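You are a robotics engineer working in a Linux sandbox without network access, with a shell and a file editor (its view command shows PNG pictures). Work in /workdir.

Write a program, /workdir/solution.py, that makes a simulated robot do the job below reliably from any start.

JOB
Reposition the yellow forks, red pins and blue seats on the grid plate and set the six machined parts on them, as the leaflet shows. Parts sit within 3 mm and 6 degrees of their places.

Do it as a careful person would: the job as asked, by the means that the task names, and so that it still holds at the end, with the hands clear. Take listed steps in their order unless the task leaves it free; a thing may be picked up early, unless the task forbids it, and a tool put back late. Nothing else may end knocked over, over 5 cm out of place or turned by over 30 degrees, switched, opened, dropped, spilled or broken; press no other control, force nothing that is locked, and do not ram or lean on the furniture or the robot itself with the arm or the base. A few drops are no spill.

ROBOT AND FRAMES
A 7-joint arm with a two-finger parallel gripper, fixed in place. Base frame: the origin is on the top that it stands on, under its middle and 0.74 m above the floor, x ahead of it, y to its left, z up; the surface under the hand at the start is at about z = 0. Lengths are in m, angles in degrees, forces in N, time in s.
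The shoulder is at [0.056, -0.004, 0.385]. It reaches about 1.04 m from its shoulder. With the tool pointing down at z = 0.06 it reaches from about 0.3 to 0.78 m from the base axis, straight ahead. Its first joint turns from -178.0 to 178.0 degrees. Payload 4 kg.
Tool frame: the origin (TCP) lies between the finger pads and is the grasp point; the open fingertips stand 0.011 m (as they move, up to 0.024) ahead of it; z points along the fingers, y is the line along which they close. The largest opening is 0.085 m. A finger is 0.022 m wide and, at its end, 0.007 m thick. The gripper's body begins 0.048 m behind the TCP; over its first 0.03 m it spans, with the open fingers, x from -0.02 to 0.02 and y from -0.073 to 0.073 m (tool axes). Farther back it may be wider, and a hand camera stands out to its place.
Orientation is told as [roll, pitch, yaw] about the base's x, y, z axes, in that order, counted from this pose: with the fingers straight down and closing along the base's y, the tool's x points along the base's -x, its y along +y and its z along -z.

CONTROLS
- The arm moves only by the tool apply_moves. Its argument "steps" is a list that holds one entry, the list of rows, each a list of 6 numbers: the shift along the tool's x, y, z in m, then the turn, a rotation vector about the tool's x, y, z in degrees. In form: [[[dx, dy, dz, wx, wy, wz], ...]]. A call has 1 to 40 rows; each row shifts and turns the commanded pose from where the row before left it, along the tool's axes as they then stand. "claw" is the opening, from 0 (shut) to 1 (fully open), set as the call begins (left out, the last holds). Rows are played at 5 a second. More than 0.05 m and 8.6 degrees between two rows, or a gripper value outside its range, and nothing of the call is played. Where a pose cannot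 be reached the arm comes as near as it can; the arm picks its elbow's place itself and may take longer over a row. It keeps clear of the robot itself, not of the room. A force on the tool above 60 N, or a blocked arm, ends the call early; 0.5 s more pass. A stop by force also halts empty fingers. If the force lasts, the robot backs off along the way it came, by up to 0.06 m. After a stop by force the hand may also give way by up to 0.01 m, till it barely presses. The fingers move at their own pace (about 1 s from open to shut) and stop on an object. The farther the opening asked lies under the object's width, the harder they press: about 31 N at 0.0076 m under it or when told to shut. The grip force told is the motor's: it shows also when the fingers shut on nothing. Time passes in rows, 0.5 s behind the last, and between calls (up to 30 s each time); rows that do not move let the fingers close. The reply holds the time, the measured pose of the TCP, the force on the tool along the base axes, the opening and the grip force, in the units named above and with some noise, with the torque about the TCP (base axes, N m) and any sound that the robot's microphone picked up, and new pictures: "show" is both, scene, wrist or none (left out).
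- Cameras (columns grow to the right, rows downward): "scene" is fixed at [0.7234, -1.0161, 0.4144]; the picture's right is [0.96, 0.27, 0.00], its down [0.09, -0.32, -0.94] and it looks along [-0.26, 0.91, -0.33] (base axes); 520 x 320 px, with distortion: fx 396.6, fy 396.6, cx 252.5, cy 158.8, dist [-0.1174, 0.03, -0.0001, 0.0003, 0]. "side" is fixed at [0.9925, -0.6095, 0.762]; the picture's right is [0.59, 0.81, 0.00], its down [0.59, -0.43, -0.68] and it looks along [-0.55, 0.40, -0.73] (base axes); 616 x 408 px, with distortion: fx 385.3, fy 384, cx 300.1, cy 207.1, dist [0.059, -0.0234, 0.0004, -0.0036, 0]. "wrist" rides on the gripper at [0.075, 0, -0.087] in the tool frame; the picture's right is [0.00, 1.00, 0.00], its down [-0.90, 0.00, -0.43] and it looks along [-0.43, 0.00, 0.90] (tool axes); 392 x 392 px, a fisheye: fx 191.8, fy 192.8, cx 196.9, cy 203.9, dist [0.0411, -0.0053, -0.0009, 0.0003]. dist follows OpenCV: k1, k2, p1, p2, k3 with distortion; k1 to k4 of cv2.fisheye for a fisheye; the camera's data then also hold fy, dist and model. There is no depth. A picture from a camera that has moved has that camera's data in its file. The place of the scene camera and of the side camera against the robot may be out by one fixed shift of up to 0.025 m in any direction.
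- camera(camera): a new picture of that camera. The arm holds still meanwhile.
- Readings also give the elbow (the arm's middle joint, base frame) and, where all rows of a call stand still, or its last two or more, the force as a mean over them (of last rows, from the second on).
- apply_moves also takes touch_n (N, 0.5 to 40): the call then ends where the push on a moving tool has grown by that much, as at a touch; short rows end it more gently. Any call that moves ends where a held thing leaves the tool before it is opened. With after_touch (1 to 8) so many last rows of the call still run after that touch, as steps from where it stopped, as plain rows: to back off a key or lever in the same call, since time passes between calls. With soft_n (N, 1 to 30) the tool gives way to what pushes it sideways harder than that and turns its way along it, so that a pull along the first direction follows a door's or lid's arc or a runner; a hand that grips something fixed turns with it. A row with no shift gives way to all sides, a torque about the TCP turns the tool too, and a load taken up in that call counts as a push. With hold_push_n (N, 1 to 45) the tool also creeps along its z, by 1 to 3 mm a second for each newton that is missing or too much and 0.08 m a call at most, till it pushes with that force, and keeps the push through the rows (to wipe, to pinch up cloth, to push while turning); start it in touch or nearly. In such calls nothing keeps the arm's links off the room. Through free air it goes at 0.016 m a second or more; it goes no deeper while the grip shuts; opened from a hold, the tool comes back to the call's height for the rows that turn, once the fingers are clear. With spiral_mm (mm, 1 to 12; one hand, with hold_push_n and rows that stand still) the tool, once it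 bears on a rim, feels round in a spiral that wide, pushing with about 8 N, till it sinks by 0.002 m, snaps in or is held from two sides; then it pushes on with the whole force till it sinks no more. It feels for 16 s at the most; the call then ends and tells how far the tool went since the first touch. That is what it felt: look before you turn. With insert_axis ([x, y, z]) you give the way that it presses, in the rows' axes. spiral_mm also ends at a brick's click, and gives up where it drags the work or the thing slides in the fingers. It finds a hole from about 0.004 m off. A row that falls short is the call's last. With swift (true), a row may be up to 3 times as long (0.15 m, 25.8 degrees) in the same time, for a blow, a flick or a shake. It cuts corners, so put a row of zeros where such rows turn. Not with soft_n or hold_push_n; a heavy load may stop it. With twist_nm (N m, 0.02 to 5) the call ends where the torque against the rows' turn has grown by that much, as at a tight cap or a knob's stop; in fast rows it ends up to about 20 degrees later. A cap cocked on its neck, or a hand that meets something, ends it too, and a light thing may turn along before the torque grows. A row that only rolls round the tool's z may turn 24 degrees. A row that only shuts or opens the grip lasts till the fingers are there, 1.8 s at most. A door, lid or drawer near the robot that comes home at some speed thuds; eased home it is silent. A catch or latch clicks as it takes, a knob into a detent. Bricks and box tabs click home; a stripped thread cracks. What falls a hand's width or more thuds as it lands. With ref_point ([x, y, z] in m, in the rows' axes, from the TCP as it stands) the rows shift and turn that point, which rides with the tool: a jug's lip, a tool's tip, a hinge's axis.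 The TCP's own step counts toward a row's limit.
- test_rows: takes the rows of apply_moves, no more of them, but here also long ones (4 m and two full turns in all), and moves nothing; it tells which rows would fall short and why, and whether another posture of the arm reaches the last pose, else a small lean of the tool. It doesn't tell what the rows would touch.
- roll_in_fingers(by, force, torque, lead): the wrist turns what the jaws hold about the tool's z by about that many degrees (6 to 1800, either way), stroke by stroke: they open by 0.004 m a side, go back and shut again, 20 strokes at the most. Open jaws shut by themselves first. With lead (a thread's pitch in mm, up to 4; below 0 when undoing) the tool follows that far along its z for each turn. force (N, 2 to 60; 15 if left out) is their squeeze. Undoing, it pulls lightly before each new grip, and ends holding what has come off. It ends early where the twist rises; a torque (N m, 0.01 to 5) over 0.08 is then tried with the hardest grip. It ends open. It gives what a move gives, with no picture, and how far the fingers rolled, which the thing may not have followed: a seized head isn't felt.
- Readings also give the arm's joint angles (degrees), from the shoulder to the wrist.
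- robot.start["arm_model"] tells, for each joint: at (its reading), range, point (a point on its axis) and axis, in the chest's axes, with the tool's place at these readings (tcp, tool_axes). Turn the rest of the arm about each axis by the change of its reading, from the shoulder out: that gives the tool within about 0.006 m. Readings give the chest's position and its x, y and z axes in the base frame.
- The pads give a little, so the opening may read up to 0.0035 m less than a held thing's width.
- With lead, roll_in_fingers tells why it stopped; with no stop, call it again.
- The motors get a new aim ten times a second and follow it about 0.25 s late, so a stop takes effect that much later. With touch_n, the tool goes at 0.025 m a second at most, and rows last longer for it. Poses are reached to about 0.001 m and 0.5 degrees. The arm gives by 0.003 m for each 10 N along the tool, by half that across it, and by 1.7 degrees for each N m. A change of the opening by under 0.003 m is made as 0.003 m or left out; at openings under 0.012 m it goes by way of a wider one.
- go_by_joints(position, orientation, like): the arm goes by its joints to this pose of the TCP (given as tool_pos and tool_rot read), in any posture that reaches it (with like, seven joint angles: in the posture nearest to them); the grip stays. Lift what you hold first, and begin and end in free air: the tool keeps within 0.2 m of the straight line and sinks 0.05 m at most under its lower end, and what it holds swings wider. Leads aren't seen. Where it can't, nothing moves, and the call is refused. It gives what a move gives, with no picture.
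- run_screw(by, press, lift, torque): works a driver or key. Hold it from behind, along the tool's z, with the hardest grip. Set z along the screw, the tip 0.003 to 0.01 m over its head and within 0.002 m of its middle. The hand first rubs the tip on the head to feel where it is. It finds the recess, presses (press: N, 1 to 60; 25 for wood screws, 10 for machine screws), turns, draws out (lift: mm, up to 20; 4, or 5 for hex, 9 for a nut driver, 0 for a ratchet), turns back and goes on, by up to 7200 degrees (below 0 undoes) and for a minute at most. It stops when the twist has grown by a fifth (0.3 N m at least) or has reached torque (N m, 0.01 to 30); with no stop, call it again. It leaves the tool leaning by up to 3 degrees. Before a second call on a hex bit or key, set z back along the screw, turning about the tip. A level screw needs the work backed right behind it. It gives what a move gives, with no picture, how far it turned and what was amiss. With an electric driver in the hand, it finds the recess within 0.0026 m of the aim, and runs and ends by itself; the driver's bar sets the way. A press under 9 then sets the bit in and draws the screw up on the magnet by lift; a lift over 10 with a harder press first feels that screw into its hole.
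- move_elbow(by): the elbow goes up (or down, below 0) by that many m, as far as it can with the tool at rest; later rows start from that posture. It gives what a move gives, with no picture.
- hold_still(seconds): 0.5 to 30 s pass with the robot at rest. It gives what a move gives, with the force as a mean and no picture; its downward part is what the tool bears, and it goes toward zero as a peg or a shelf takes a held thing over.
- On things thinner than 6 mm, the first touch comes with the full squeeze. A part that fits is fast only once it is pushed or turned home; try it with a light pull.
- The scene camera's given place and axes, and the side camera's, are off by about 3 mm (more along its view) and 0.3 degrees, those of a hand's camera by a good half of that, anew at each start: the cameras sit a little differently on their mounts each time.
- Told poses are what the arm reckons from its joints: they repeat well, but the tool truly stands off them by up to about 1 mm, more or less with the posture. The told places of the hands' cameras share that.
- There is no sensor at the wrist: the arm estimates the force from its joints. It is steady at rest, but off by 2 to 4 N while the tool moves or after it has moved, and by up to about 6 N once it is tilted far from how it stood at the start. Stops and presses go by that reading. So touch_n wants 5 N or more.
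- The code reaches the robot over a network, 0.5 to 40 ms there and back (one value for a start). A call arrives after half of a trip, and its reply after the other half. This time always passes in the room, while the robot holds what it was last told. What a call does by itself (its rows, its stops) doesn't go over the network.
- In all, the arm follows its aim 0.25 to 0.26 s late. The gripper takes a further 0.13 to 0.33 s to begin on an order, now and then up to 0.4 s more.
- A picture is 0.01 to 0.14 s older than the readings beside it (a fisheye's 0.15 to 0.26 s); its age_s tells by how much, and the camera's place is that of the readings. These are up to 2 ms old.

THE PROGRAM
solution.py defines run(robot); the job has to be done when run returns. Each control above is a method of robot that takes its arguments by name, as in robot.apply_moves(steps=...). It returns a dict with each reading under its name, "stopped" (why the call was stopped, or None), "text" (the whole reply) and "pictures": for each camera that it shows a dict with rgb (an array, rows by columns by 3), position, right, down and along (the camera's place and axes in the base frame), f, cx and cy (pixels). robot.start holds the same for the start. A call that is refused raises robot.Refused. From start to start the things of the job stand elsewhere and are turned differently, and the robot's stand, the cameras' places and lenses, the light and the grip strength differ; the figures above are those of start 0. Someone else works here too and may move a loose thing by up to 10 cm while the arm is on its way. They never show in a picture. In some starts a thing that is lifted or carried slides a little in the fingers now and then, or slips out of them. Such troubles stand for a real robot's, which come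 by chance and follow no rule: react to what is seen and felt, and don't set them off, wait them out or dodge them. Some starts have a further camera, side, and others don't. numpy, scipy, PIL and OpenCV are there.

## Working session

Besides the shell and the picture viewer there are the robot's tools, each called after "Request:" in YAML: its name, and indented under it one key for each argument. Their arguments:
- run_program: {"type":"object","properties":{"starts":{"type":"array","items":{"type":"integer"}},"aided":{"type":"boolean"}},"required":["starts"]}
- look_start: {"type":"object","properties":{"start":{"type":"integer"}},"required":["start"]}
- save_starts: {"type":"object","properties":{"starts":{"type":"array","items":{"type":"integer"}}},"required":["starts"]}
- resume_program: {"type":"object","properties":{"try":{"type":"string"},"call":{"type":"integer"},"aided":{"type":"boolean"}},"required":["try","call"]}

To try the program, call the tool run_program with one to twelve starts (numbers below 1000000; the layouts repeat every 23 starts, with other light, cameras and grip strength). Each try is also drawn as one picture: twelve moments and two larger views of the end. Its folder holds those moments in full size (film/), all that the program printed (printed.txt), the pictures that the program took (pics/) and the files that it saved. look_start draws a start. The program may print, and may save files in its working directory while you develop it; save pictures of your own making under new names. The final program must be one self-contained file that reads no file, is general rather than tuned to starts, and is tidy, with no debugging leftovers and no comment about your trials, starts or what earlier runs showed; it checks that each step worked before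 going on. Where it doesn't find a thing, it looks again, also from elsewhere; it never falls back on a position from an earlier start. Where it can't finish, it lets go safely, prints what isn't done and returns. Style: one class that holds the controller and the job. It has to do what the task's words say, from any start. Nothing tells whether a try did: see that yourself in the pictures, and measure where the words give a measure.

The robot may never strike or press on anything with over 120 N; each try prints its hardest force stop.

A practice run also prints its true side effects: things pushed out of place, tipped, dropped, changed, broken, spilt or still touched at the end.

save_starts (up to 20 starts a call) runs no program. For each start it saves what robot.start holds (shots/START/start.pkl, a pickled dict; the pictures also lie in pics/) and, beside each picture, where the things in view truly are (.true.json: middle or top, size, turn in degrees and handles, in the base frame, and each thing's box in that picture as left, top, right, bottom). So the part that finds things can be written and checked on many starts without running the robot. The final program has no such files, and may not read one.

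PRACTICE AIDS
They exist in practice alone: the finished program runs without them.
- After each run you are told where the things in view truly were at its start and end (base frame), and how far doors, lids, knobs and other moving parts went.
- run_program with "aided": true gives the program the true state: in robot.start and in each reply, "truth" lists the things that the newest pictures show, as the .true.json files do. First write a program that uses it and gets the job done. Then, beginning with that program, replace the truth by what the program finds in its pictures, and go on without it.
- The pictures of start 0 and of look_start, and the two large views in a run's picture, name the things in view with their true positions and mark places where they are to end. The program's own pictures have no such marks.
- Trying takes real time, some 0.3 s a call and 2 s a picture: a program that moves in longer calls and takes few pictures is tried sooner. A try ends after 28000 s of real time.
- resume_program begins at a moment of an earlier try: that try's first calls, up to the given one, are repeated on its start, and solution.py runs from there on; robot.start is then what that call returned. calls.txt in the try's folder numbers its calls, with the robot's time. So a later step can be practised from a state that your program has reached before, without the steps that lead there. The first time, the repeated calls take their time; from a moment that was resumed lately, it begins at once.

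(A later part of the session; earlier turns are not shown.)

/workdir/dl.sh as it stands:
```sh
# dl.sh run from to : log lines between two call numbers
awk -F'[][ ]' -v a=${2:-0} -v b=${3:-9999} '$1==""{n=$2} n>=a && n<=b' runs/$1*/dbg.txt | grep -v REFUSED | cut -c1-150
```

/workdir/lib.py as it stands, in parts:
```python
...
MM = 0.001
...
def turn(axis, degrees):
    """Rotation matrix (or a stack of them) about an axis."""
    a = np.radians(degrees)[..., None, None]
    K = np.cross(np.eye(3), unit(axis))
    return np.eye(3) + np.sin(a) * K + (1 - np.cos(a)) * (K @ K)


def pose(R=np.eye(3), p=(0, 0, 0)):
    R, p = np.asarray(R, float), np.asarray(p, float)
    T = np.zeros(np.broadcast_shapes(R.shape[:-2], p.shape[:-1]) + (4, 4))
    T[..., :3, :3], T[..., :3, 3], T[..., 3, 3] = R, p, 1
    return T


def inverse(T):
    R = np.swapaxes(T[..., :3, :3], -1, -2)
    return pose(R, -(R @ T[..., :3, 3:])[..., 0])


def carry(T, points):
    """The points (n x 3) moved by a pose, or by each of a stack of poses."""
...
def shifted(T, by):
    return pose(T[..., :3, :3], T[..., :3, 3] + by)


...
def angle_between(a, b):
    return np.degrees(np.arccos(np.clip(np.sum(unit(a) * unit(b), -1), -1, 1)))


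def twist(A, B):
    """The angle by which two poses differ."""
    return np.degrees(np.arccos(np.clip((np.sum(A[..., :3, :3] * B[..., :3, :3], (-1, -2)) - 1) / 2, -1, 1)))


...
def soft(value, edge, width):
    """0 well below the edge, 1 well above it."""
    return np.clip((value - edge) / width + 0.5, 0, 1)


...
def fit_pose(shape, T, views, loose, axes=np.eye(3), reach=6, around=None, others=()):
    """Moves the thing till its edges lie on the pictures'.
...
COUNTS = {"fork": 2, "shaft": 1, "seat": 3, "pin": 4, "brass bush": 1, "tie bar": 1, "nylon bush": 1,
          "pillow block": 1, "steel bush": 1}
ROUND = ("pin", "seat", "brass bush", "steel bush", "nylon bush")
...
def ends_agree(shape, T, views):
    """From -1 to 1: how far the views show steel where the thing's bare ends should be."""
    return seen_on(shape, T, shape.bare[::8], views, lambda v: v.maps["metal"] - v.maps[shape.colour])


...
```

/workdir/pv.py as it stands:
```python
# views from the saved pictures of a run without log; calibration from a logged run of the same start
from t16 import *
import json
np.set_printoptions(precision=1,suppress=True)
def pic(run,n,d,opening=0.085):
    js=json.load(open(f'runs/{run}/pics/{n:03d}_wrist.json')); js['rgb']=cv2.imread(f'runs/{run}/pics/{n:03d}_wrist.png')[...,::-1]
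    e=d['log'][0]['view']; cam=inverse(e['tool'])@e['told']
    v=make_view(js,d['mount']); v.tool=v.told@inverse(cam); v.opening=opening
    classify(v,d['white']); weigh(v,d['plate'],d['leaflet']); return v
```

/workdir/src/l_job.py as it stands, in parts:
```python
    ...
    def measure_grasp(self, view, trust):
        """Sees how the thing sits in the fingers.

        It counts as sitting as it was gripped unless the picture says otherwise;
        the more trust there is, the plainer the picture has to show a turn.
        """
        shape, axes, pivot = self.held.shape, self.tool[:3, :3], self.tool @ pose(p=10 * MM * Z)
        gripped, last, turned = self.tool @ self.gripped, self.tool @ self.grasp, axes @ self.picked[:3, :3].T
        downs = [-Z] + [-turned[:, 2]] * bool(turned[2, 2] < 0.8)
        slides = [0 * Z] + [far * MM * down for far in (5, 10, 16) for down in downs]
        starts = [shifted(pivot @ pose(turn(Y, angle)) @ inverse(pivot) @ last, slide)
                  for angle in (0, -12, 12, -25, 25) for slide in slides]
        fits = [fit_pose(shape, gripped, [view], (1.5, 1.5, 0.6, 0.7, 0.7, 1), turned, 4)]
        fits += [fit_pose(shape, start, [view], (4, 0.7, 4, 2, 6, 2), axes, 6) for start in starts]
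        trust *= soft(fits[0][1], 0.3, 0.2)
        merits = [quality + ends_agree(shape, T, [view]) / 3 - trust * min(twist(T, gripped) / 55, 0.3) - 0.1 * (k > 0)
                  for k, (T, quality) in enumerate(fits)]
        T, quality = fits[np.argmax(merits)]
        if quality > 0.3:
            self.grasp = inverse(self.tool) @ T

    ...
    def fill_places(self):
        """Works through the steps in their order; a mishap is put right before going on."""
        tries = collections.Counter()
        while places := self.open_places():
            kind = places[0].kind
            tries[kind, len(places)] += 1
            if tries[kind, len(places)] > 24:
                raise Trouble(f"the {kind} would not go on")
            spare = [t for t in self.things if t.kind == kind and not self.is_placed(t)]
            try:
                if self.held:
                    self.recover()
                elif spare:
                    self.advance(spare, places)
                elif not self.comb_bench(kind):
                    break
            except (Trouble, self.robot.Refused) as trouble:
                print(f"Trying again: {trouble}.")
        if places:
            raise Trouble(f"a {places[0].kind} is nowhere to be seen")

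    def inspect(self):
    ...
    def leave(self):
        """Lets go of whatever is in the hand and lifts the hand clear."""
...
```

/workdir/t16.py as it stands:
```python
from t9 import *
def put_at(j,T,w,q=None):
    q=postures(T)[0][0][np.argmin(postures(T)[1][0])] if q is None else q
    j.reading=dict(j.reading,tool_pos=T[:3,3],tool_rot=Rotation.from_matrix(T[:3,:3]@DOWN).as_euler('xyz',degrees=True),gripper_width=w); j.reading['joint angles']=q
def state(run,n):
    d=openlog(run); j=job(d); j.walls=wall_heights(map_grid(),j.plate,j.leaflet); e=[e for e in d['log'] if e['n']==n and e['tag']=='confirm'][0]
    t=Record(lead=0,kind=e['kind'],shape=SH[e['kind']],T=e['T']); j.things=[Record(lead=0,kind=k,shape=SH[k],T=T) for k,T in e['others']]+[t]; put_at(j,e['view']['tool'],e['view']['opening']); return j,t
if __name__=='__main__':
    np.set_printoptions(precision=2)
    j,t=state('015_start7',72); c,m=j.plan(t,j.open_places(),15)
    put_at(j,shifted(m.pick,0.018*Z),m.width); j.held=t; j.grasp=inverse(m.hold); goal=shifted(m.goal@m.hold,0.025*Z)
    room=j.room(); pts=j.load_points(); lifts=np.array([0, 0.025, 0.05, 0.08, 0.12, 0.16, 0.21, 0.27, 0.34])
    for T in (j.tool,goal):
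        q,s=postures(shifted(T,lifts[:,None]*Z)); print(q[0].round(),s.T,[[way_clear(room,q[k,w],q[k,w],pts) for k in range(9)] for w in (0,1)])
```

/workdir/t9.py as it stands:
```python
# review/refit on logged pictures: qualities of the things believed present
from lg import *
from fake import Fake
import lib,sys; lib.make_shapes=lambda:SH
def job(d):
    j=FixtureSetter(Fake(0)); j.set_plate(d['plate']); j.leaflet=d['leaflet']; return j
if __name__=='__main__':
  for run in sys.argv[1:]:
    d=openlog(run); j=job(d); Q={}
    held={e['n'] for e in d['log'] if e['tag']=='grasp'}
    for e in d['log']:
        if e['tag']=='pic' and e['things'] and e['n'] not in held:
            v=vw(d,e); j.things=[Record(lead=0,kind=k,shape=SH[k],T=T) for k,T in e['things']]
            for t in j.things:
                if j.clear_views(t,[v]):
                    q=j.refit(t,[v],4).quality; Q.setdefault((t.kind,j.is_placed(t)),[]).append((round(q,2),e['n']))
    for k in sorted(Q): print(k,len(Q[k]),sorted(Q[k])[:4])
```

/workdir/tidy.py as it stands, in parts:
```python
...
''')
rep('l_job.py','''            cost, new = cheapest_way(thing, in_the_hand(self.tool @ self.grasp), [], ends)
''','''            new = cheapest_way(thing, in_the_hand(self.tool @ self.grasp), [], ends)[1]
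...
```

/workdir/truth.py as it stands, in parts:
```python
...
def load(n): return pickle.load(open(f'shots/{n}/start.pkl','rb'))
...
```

View /workdir/v/a.png

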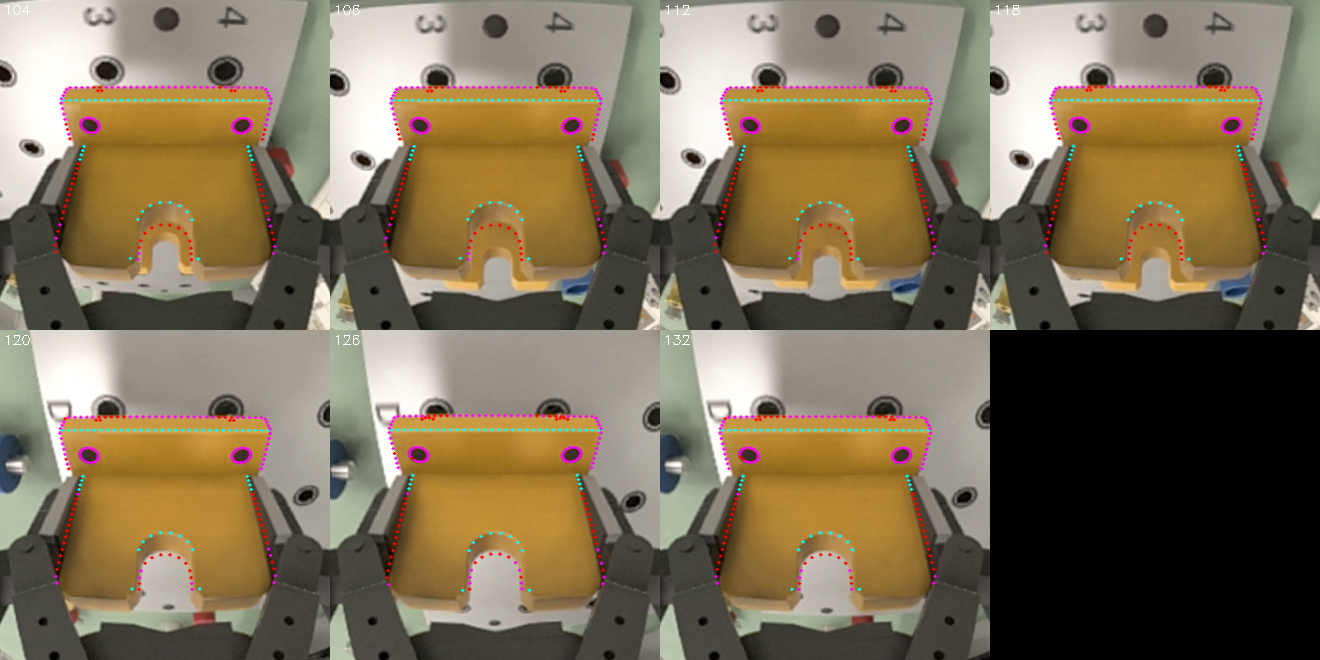

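```bash
cd /workdir && cat t36.py; cat t35.py | head -40; ls -la cache/grasps*.pkl; ls -d runs/0{20,22,23,25,26,27,28,31}_* | wc -l
```

```text
from t16 import *
import sys
np.set_printoptions(precision=1,suppress=True)
out=pickle.load(open('cache/grasps2.pkl','rb'))
class J(FixtureSetter):
    def __init__(s): pass
    tool=None
for i in [6,19,53,65,71,78,86,91,112,127,138,141,145,152,187,188,193,198,238,240,243,280,288,289,299,332,339,352,356,360]:
    o=out[i]; e=o['r']['e']; shape=SH[e['kind']]; t=o['truth']; T=e['T']; v=vw(o['r'],e)
    def err(T): return np.linalg.norm(carry(T,shape.middle)-t['centre'])*1e3
    def dt(T): 
        a=angle_between(T[:3,2],Z); return min(abs(a-t['tilt']),abs(180-a-t['tilt'])) if e['kind']!='shaft' else 0
    s=''
    for trust in (1,1/3):
        j=J(); j.tool=v.tool; j.held=Record(shape=shape); j.grasp=j.gripped=inverse(v.tool)@T; j.picked=e['picked']; j.measure_grasp(v,trust); R=j.tool@j.grasp
        s+=' | %.1f %.0f'%(err(R),dt(R))
    print(i,e['kind'],'%.1f %.0f'%(err(T),dt(T)),s)
from t16 import *
np.set_printoptions(precision=2,suppress=True)
out=pickle.load(open('cache/grasps2.pkl','rb'))
def scores(shape,T,v):
    m=match_edges(shape,T,v,3)
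    if m.main.sum()<8: return np.zeros(3)
    f=m.weight*np.exp(-0.5*(m.off/1.5)**2)
    col=seen_on(shape,T,shape.bare[::6],[v],lambda v:v.maps['metal']-v.maps[shape.colour]) if len(shape.bare) else 0
    return np.array([f[m.main].mean(),f.sum(),col])
for i,o in enumerate(out):
    e=o['r']['e']; shape=SH[e['kind']]; t=o['truth']; T=e['T']; F=o['fits']
    def err(T): return np.linalg.norm(carry(T,shape.middle)-t['centre'])*1e3
    def dt(T): 
        a=angle_between(T[:3,2],Z); return min(abs(a-t['tilt']),abs(180-a-t['tilt'])) if e['kind']!='shaft' else 0
    k=1+np.argmax([f[1] for f in F[1:]]); use=k if F[k][1]>F[0][1]+0.1 else 0
    if use or err(F[use][0])>4 or dt(F[use][0])>4:
        v=vw(o['r'],e); a,b=scores(shape,F[0][0],v),scores(shape,F[k][0],v)
        good=err(F[k][0])+dt(F[k][0])/3<err(F[0][0])+dt(F[0][0])/3
        print(i,e['kind'][:5],'GOOD' if good else 'bad ','| %.1f %.0f'%(err(F[0][0]),dt(F[0][0])),'> %.1f %.0f'%(err(F[k][0]),dt(F[k][0])),'dq %.2f'%(F[k][1]-F[0][1]),'coarse %.2f>%.2f'%(a[0],b[0]),'sum x%.2f'%(b[1]/a[1]),'ends %.2f'%(b[2]-a[2]),'tw %.0f'%twist(F[k][0],T))
-rw-r--r-- 1 agent agent 170933898 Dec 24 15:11 cache/grasps.pkl
-rw-r--r-- 1 agent agent 171947782 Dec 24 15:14 cache/grasps2.pkl
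65
```

```bash
cd /workdir && nproc && free -g | head -2 && cat > t54.py <<'EOF'
# precompute the in-hand fits of all logged grasps, with and without neighbours
from t16 import *
import multiprocessing as mp
def allfits(e,v,others):
    shape,tool=SH[e['kind']],v.tool; axes,pivot=tool[:3,:3],tool@pose(p=10*MM*Z)
    gripped,last,turned=tool@e['gripped'],e['T'],axes@e['picked'][:3,:3].T
    downs=[-Z]+[-turned[:,2]]*bool(turned[2,2]<0.8)
    slides=[0*Z]+[far*MM*down for far in (5,10,16) for down in downs]
    starts=[shifted(pivot@pose(turn(Y,a))@inverse(pivot)@last,s) for a in (0,-12,12,-25,25) for s in slides]
    fits=[fit_pose(shape,gripped,[v],(1.5,1.5,.6,.7,.7,1),turned,4,others=others)]+[fit_pose(shape,s,[v],(4,.7,4,2,6,2),axes,6,others=others) for s in starts]
    return [(T,q,ends_agree(shape,T,[v]),twist(T,gripped)) for T,q in fits]
def one(g):
    d=pickle.load(open(g,'rb')); out=[]; things=[]
    for e in d['log']:
        if e['tag']=='pic': things=e['things']
        if e['tag']=='grasp' and 'gripped' in e and e.get('truth'):
            sh=SH[e['kind']]; c=carry(e['T'],sh.middle); tt=[t for t in e['truth'] if 'centre' in t and NAME.get(t['name'],t['name'])==e['kind']]
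            if not tt: continue
            t=min(tt,key=lambda t:np.linalg.norm(c-t['centre'])); v=vw(d,e)
            out.append(dict(run=g[5:-8],n=e['n'],kind=e['kind'],truth=t,T=e['T'],fits=allfits(e,v,()),tilt=angle_between(v.tool[:3,2],-Z),w=v.opening))
    return out
if __name__=='__main__':
    gs=sorted(sum((glob.glob('runs/%s*/log.pkl'%r) for r in ('023','025','027','028','031')),[]))
    with mp.Pool(int(sys.argv[1])) as p: R=sum(p.map(one,gs,1),[])
    pickle.dump(R,open('cache/grasps3.pkl','wb')); print(len(R))
EOF
export OMP_NUM_THREADS=1 OPENBLAS_NUM_THREADS=1; time timeout 570 python3 t54.py $(nproc)
```

```text
2
               total        used        free      shared  buff/cache   available
Mem:               3           0           3           0           0           3
real	9m30.018s
user	0m10.796s
sys	0m0.925s
```

```bash
cd /workdir && pkill -f t54.py; export OMP_NUM_THREADS=1 OPENBLAS_NUM_THREADS=1; time python3 t54.py 2
```

```text
617
real	6m14.044s
user	11m58.132s
sys	0m2.436s
```

```bash
cd /workdir && cat > t55.py <<'EOF'
from t16 import *
R=pickle.load(open('cache/grasps3.pkl','rb'))
def err(o,T):
    t=o['truth']; a=angle_between(T[:3,2],Z); dt=min(abs(a-t['tilt']),abs(180-a-t['tilt'])) if o['kind']!='shaft' else 0
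    return np.linalg.norm(carry(T,SH[o['kind']].middle)-t['centre'])*1e3,dt
def choose(o,trust,ends):
    F=o['fits']; tr=trust*soft(F[0][1],0.3,0.2)
    m=[q+ends(o['kind'],e)/3-tr*min(tw/55,0.3)-0.1*(k>0) for k,(T,q,e,tw) in enumerate(F)]
    k=int(np.argmax(m)); return k,(F[k][0] if F[k][1]>0.3 else o['T'])
rules={'now':lambda k,e:e,'round':lambda k,e:e*(k in ROUND),'pin':lambda k,e:e*(k=='pin'),'none':lambda k,e:0}
if __name__=='__main__':
  for kind in COUNTS:
    os_=[o for o in R if o['kind']==kind]; s='%-13s %3d'%(kind,len(os_))
    for name,rule in rules.items():
        for trust in (1,1/3):
            E=np.array([err(o,choose(o,trust,rule)[1]) for o in os_]); s+=' | %s %d'%(name if trust==1 else '',((E[:,0]>2.8)|(E[:,1]>3.5)).sum())
    print(s)
  for o in R:
    k,T=choose(o,1,rules['now']); e=err(o,T)
    if e[0]>2.8 or e[1]>3.5:
        b=min(range(len(o['fits'])),key=lambda i:(lambda x:x[0]+x[1]/3)(err(o,o['fits'][i][0]))); f=lambda i:'k%d q%.2f e%.2f tw%.0f err %.1f %.0f'%(i,*o['fits'][i][1:],*err(o,o['fits'][i][0]))
        print(o['run'],o['n'],o['kind'][:5],'tilt %.0f w %.0f'%(o['tilt'],o['w']*1e3),f(k),'| best',f(b))
EOF
export OMP_NUM_THREADS=1 OPENBLAS_NUM_THREADS=1; python3 t55.py
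```

```text
fork          111 | now 5 |  9 | round 3 |  2 | pin 3 |  2 | none 3 |  2
shaft          83 | now 2 |  1 | round 2 |  1 | pin 2 |  1 | none 2 |  1
seat          111 | now 1 |  2 | round 1 |  2 | pin 1 |  2 | none 1 |  2
pin           143 | now 2 |  6 | round 2 |  6 | pin 2 |  6 | none 2 |  1
brass bush     33 | now 0 |  0 | round 0 |  0 | pin 0 |  0 | none 0 |  0
tie bar        33 | now 2 |  2 | round 2 |  2 | pin 2 |  2 | none 2 |  2
nylon bush     31 | now 0 |  0 | round 0 |  0 | pin 0 |  0 | none 0 |  0
pillow block   36 | now 1 |  0 | round 1 |  0 | pin 1 |  0 | none 1 |  0
steel bush     36 | now 3 |  5 | round 3 |  5 | pin 3 |  5 | none 3 |  5
023_start51 189 pin tilt 0 w 24 k0 q0.60 e0.19 tw0 err 3.8 0 | best k5 q0.70 e0.21 tw2 err 0.7 2
023_start51 196 pin tilt 1 w 24 k0 q0.63 e0.26 tw0 err 3.0 0 | best k5 q0.72 e0.27 tw2 err 1.3 0
023_start53 304 shaft tilt 66 w 28 k0 q0.56 e0.00 tw1 err 4.8 0 | best k15 q0.76 e0.00 tw15 err 1.0 0
023_start60 36 fork tilt 15 w 68 k5 q0.58 e0.00 tw6 err 2.1 6 | best k0 q0.53 e-0.56 tw0 err 0.7 0
023_start60 38 fork tilt 10 w 68 k6 q0.57 e0.00 tw6 err 2.0 4 | best k5 q0.58 e-0.50 tw1 err 1.1 0
023_start60 67 fork tilt 15 w 14 k0 q0.71 e-0.13 tw1 err 2.8 3 | best k14 q0.78 e-0.33 tw3 err 2.5 0
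023_start63 466 steel tilt 22 w 32 k11 q0.41 e0.00 tw2 err 34.2 10 | best k5 q0.27 e0.00 tw14 err 14.0 3
023_start63 468 steel tilt 21 w 32 k1 q0.46 e0.00 tw2 err 38.4 9 | best k0 q0.29 e0.00 tw0 err 16.2 9
023_start66 310 pillo tilt 22 w 32 k0 q0.34 e0.00 tw1 err 2.9 4 | best k7 q0.36 e0.00 tw4 err 1.1 0
023_start68 278 seat tilt 45 w 38 k0 q0.66 e0.00 tw0 err 2.0 4 | best k3 q0.65 e0.00 tw3 err 1.5 1
025_start72 131 fork tilt 30 w 68 k0 q0.46 e0.20 tw1 err 3.2 2 | best k22 q0.58 e-0.04 tw3 err 2.4 0
025_start72 136 fork tilt 30 w 68 k0 q0.47 e-0.17 tw0 err 3.1 7 | best k22 q0.64 e-0.06 tw7 err 2.2 0
028_start67 79 shaft tilt 31 w 24 k0 q0.58 e0.00 tw1 err 3.5 0 | best k10 q0.66 e0.00 tw5 err 0.6 0
031_start1023 285 tie b tilt 30 w 22 k7 q0.78 e0.00 tw1 err 4.3 1 | best k0 q0.63 e0.00 tw0 err 1.3 0
031_start1023 290 tie b tilt 30 w 22 k10 q0.74 e0.00 tw1 err 5.3 1 | best k0 q0.56 e0.00 tw0 err 1.7 1
031_start110 294 steel tilt 30 w 33 k1 q0.70 e0.00 tw2 err 3.6 2 | best k0 q0.50 e0.00 tw0 err 1.6 0
```

```bash
cd /workdir && cat > t56.py <<'EOF'
from t55 import *
from t54 import allfits
out=pickle.load(open('cache/grasps2.pkl','rb')); R2=[]
for i in [6,19,53,65,71,78,86,91,112,127,138,141,145,152,187,188,193,198,238,240,243,280,288,289,299,332,339,352,356,360]:
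    o=out[i]; e=dict(o['r']['e']); v=vw(o['r'],e); e['gripped']=inverse(v.tool)@e['T']
    o=dict(kind=e['kind'],truth=o['truth'],T=e['T'],fits=allfits(e,v,())); R2.append(o)
    print(i,o['kind'],' | '.join('%.1f %.0f'%err(o,choose(o,tr,rules[r])[1]) for r in ('now','none') for tr in (1,1/3)))
pickle.dump(R2,open('cache/grasps4.pkl','wb'))
EOF
export OMP_NUM_THREADS=1 OPENBLAS_NUM_THREADS=1; python3 t56.py
```

```text
6 pin 1.8 1 | 1.8 1 | 1.8 1 | 1.8 1
19 pin 0.6 1 | 4.7 19 | 0.6 1 | 4.7 19
53 pin 1.3 0 | 3.5 4 | 1.3 0 | 1.3 0
65 fork 1.2 1 | 1.2 1 | 1.2 1 | 1.2 1
71 pin 1.0 0 | 1.0 0 | 1.0 0 | 1.0 0
78 tie bar 0.5 0 | 5.1 2 | 0.5 0 | 5.1 2
86 pin 1.1 0 | 1.1 0 | 1.1 0 | 1.1 0
91 seat 1.3 1 | 1.3 1 | 1.3 1 | 1.3 1
112 tie bar 2.2 0 | 2.2 0 | 2.2 0 | 2.2 0
127 seat 1.9 2 | 1.9 2 | 1.9 2 | 1.9 2
138 pin 1.6 0 | 4.1 0 | 1.6 0 | 4.6 19
141 pin 2.0 0 | 3.2 4 | 2.0 0 | 2.0 0
145 seat 2.0 1 | 5.4 5 | 2.0 1 | 5.4 5
152 steel bush 0.9 0 | 0.9 0 | 0.9 0 | 0.9 0
187 fork 1.4 1 | 1.4 1 | 1.4 1 | 1.4 1
188 fork 0.5 1 | 0.5 1 | 0.5 1 | 0.5 1
193 pin 1.4 1 | 1.4 1 | 1.4 1 | 1.4 1
198 seat 1.0 0 | 1.0 0 | 1.0 0 | 1.0 0
238 pin 0.9 0 | 0.9 0 | 0.9 0 | 4.1 20
240 pin 2.8 1 | 2.8 1 | 2.8 1 | 2.8 1
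243 pin 0.9 0 | 4.3 10 | 4.3 10 | 4.3 10
280 fork 1.6 0 | 1.8 0 | 1.6 0 | 1.8 0
288 seat 1.5 1 | 1.3 0 | 1.5 1 | 1.3 0
289 seat 1.9 3 | 1.9 3 | 1.9 3 | 1.9 3
299 fork 2.0 2 | 2.0 2 | 2.1 2 | 2.1 2
332 fork 1.8 4 | 1.8 4 | 1.8 4 | 1.8 4
339 pin 1.2 0 | 1.2 0 | 1.2 0 | 1.2 0
352 pin 5.4 6 | 5.4 6 | 1.6 0 | 8.3 19
356 pin 3.3 15 | 1.4 2 | 3.3 15 | 3.3 15
360 seat 1.4 1 | 1.4 1 | 1.4 1 | 1.4 1
```

```bash
cd /workdir && sh dl.sh 031_start111 322 440; echo; sh dl.sh 031_start113 245 275
```

```text
[325 t638] confirm steel bush q 0.73 moved 1.2 0.3 err [-1.  -0.5 -0.7] tilt 0/0  
[325 t638] PICK steel bush [743.  -39.5  -0. ] tilt 7 w 34 open 44 -> ['F3'] tilt 8
[331 t646] STOP go_by_joints the held thing left the tool; the commanded pose is now the measured one
*** Trying again: the steel bush slipped.
[331 t648] RECOVER steel bush 0.0
[332 t650] forget steel bush [743.  -39.5  -0. ]
[334 t653] SEARCH ['steel bush']
[340 t660] searched; missing []
[344 t674] confirm steel bush q 0.19 moved 4.7 2.5 err [-102.6   32.4   -7.8] tilt 23/0  lead 0.04
[344 t674] forget steel bush [501.6 364.9  26.5]
[344 t674] SEARCH ['steel bush']
[348 t679] searched; missing []
[352 t690] confirm steel bush q 0.37 moved 2.9 0.2 err [-0.7  2.6 -0.7] tilt 0/180  
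[352 t690] PICK steel bush [597.3 241.6  20. ] tilt 0 w 34 open 44 -> ['F3'] tilt 0
[357 t699] forget steel bush [597.3 241.6  20. ]
[357 t699] SEARCH ['steel bush']
[363 t707] searched; missing []
*** Trying again: the grip on the steel bush failed.
[367 t717] confirm steel bush q 0.44 moved 2.0 0.8 err [ 1.3  1.  -0.7] tilt 0/180  
[367 t717] PICK steel bush [598.3 241.   20. ] tilt 0 w 34 open 44 -> ['F3'] tilt 0
[372 t725] forget steel bush [598.3 241.   20. ]
[372 t725] SEARCH ['steel bush']
[378 t734] searched; missing []
*** Trying again: the grip on the steel bush failed.
[380 t741] confirm steel bush q 0.57 moved 1.2 1.4 err [-1.1  1.2 -0.7] tilt 180/180  
[380 t741] PICK steel bush [596.9 242.2  58.6] tilt 30 w 28 open 38 -> bench tilt 66
[393 t766] lowered [488.5 -27.5  24.6] [-0.1 -0.2  0.6]
[394 t766] confirm steel bush q 0.74 moved 1.2 0.9 err [-0.5 -0.9  0.9] tilt 84/84  
[398 t781] confirm steel bush q 0.53 moved 1.2 0.8 err [ 0.6 -0.3  0.9] tilt 84/84  
[398 t781] PICK steel bush [485.9 -29.8  13.8] tilt 39 w 34 open 44 -> ['F3'] tilt 45
[406 t799] grasp w 32.8 [-0.3  0.2  0. ] [0.1 0.1 0. ] err [-1.6  0.5 -0.4] tilt 0/0
[408 t804] push True 4.6s [ 1.2  0.6 -0.7] F [-1.2 -0.4  2.4]
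[412 t808] confirm steel bush q 0.38 moved 0.8 0.5 err [-1.5 -0.3 -0.2] tilt 0/0 PLACED 
[416 t816] confirm nylon bush q 0.90 moved 0.3 0.5 err [-1.   0.5 -0.7] tilt 0/0  
[416 t816] PICK nylon bush [752.   96.5   0. ] tilt 7 w 34 open 44 -> ['G4'] tilt 8
[424 t830] grasp w 32.8 [0.6 0.4 0.5] [-0.2 -0.4 -0.1] err [ 0.  -0.6  0.9] tilt 0/1
[426 t834] push True 3.8s [ 0.8 -0.5  0.2] F [-2.  -1.6  4. ]
[430 t837] confirm nylon bush q 0.93 moved 1.5 0.4 err [-1.6  0.8 -0.2] tilt 0/0 PLACED 
*** All is in place.
[437 t851] END real 1485 cpu 174

[248 t527] confirm pillow block q 0.75 moved 0.8 0.2 err [-0.2  0.5  0.2] tilt 0/0 PLACED 
[252 t536] confirm tie bar q 0.74 moved 1.0 0.3 err [-1.1 -0.  -0.5] tilt 0/0  
[252 t536] PICK tie bar [770.9 -33.   -0. ] tilt 0 w 22 open 31 -> ['C1', 'D2'] tilt 0
[257 t545] forget tie bar [770.9 -33.   -0. ]
[257 t545] SEARCH ['tie bar']
[263 t553] searched; missing []
*** Trying again: the grip on the tie bar failed.
[267 t564] confirm tie bar q 0.71 moved 1.8 0.1 err [-0.9  0.2 -0.5] tilt 0/0  
[267 t564] PICK tie bar [ 762.1 -131.8   -0. ] tilt 0 w 22 open 31 -> ['C1', 'D2'] tilt 0
```

```bash
cd /workdir && cat >> ed.py <<'EOF'

def rep(f,a,b):
    p='/workdir/src/'+f; t=open(p).read(); assert t.count(a)==1,(f,a,t.count(a)); open(p,'w').write(t.replace(a,b))
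EOF
python3 - <<'EOF'
from ed import rep
rep('l_job.py','''        merits = [quality + ends_agree(shape, T, [view]) / 3 - trust * min(twist(T, gripped) / 55, 0.3) - 0.1 * (k > 0)
                  for k, (T, quality) in enumerate(fits)]
''','''        ends = [ends_agree(shape, T, [view]) if self.held.kind in ROUND else 0 for T, _ in fits]
        merits = [quality + ends[k] / 3 - trust * min(twist(T, gripped) / 55, 0.3) - 0.1 * (k > 0)
                  for k, (T, quality) in enumerate(fits)]
''')
rep('l_job.py','''        except (Trouble, self.robot.Refused) as trouble:
            print(f"Stopping: {trouble}.")
        finally:
            self.leave()
''','''        except Exception as trouble:
            print(f"Stopping: {trouble!r}.")
        self.leave()
''')
EOF
diff <(sed 's/DROP=0.3/DROP=0/' x_drop.py) x_dbg.py | head; grep -o 'DROP=[0-9.]*; SIDE=[0-9.]*' x_drop.py; python3 build.py x_drop.py; grep -n "places if not self.filled\|def filled\|def sits" solution.py
```

```text
4c4
<     LOG=[]; JL=[]; out=open('dbg.txt','w'); ST={}; DROP=0.25; SIDE=0.4; RNG=np.random.default_rng(int(abs(robot.start['tool_pos'][0])*1e4)+1)
---
>     LOG=[]; JL=[]; out=open('dbg.txt','w'); ST={}; DROP=0; SIDE=0; RNG=np.random.default_rng(int(abs(robot.start['tool_pos'][0])*1e4)+1)
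71c71,72
<     j=J(Proxy()); t0=time.time()
---
>     j=J(Proxy()); t0=time.time(); ONLY=0
>     if ONLY: j.steps=j.steps[:ONLY]; j.inspect=lambda:None
DROP=0.25; SIDE=0.4
1751:    def sits(self, thing, place, slack=1.0):
1772:    def filled(self, place):
2115:        undone = [f"{p.kind} at {'-'.join(p.holes)}" for p in self.places if not self.filled(p)]
```

```bash
cd /workdir && python3 - <<'EOF'
from ed import rep
rep('l_job.py','{trouble!r}','{trouble}')
EOF
sed 's/DROP=0; SIDE=0;/DROP=0.3; SIDE=0;/' x_dbg.py > x_drop.py && python3 build.py x_drop.py && python3 -m py_compile solution.py
```

```text
(no output)
```

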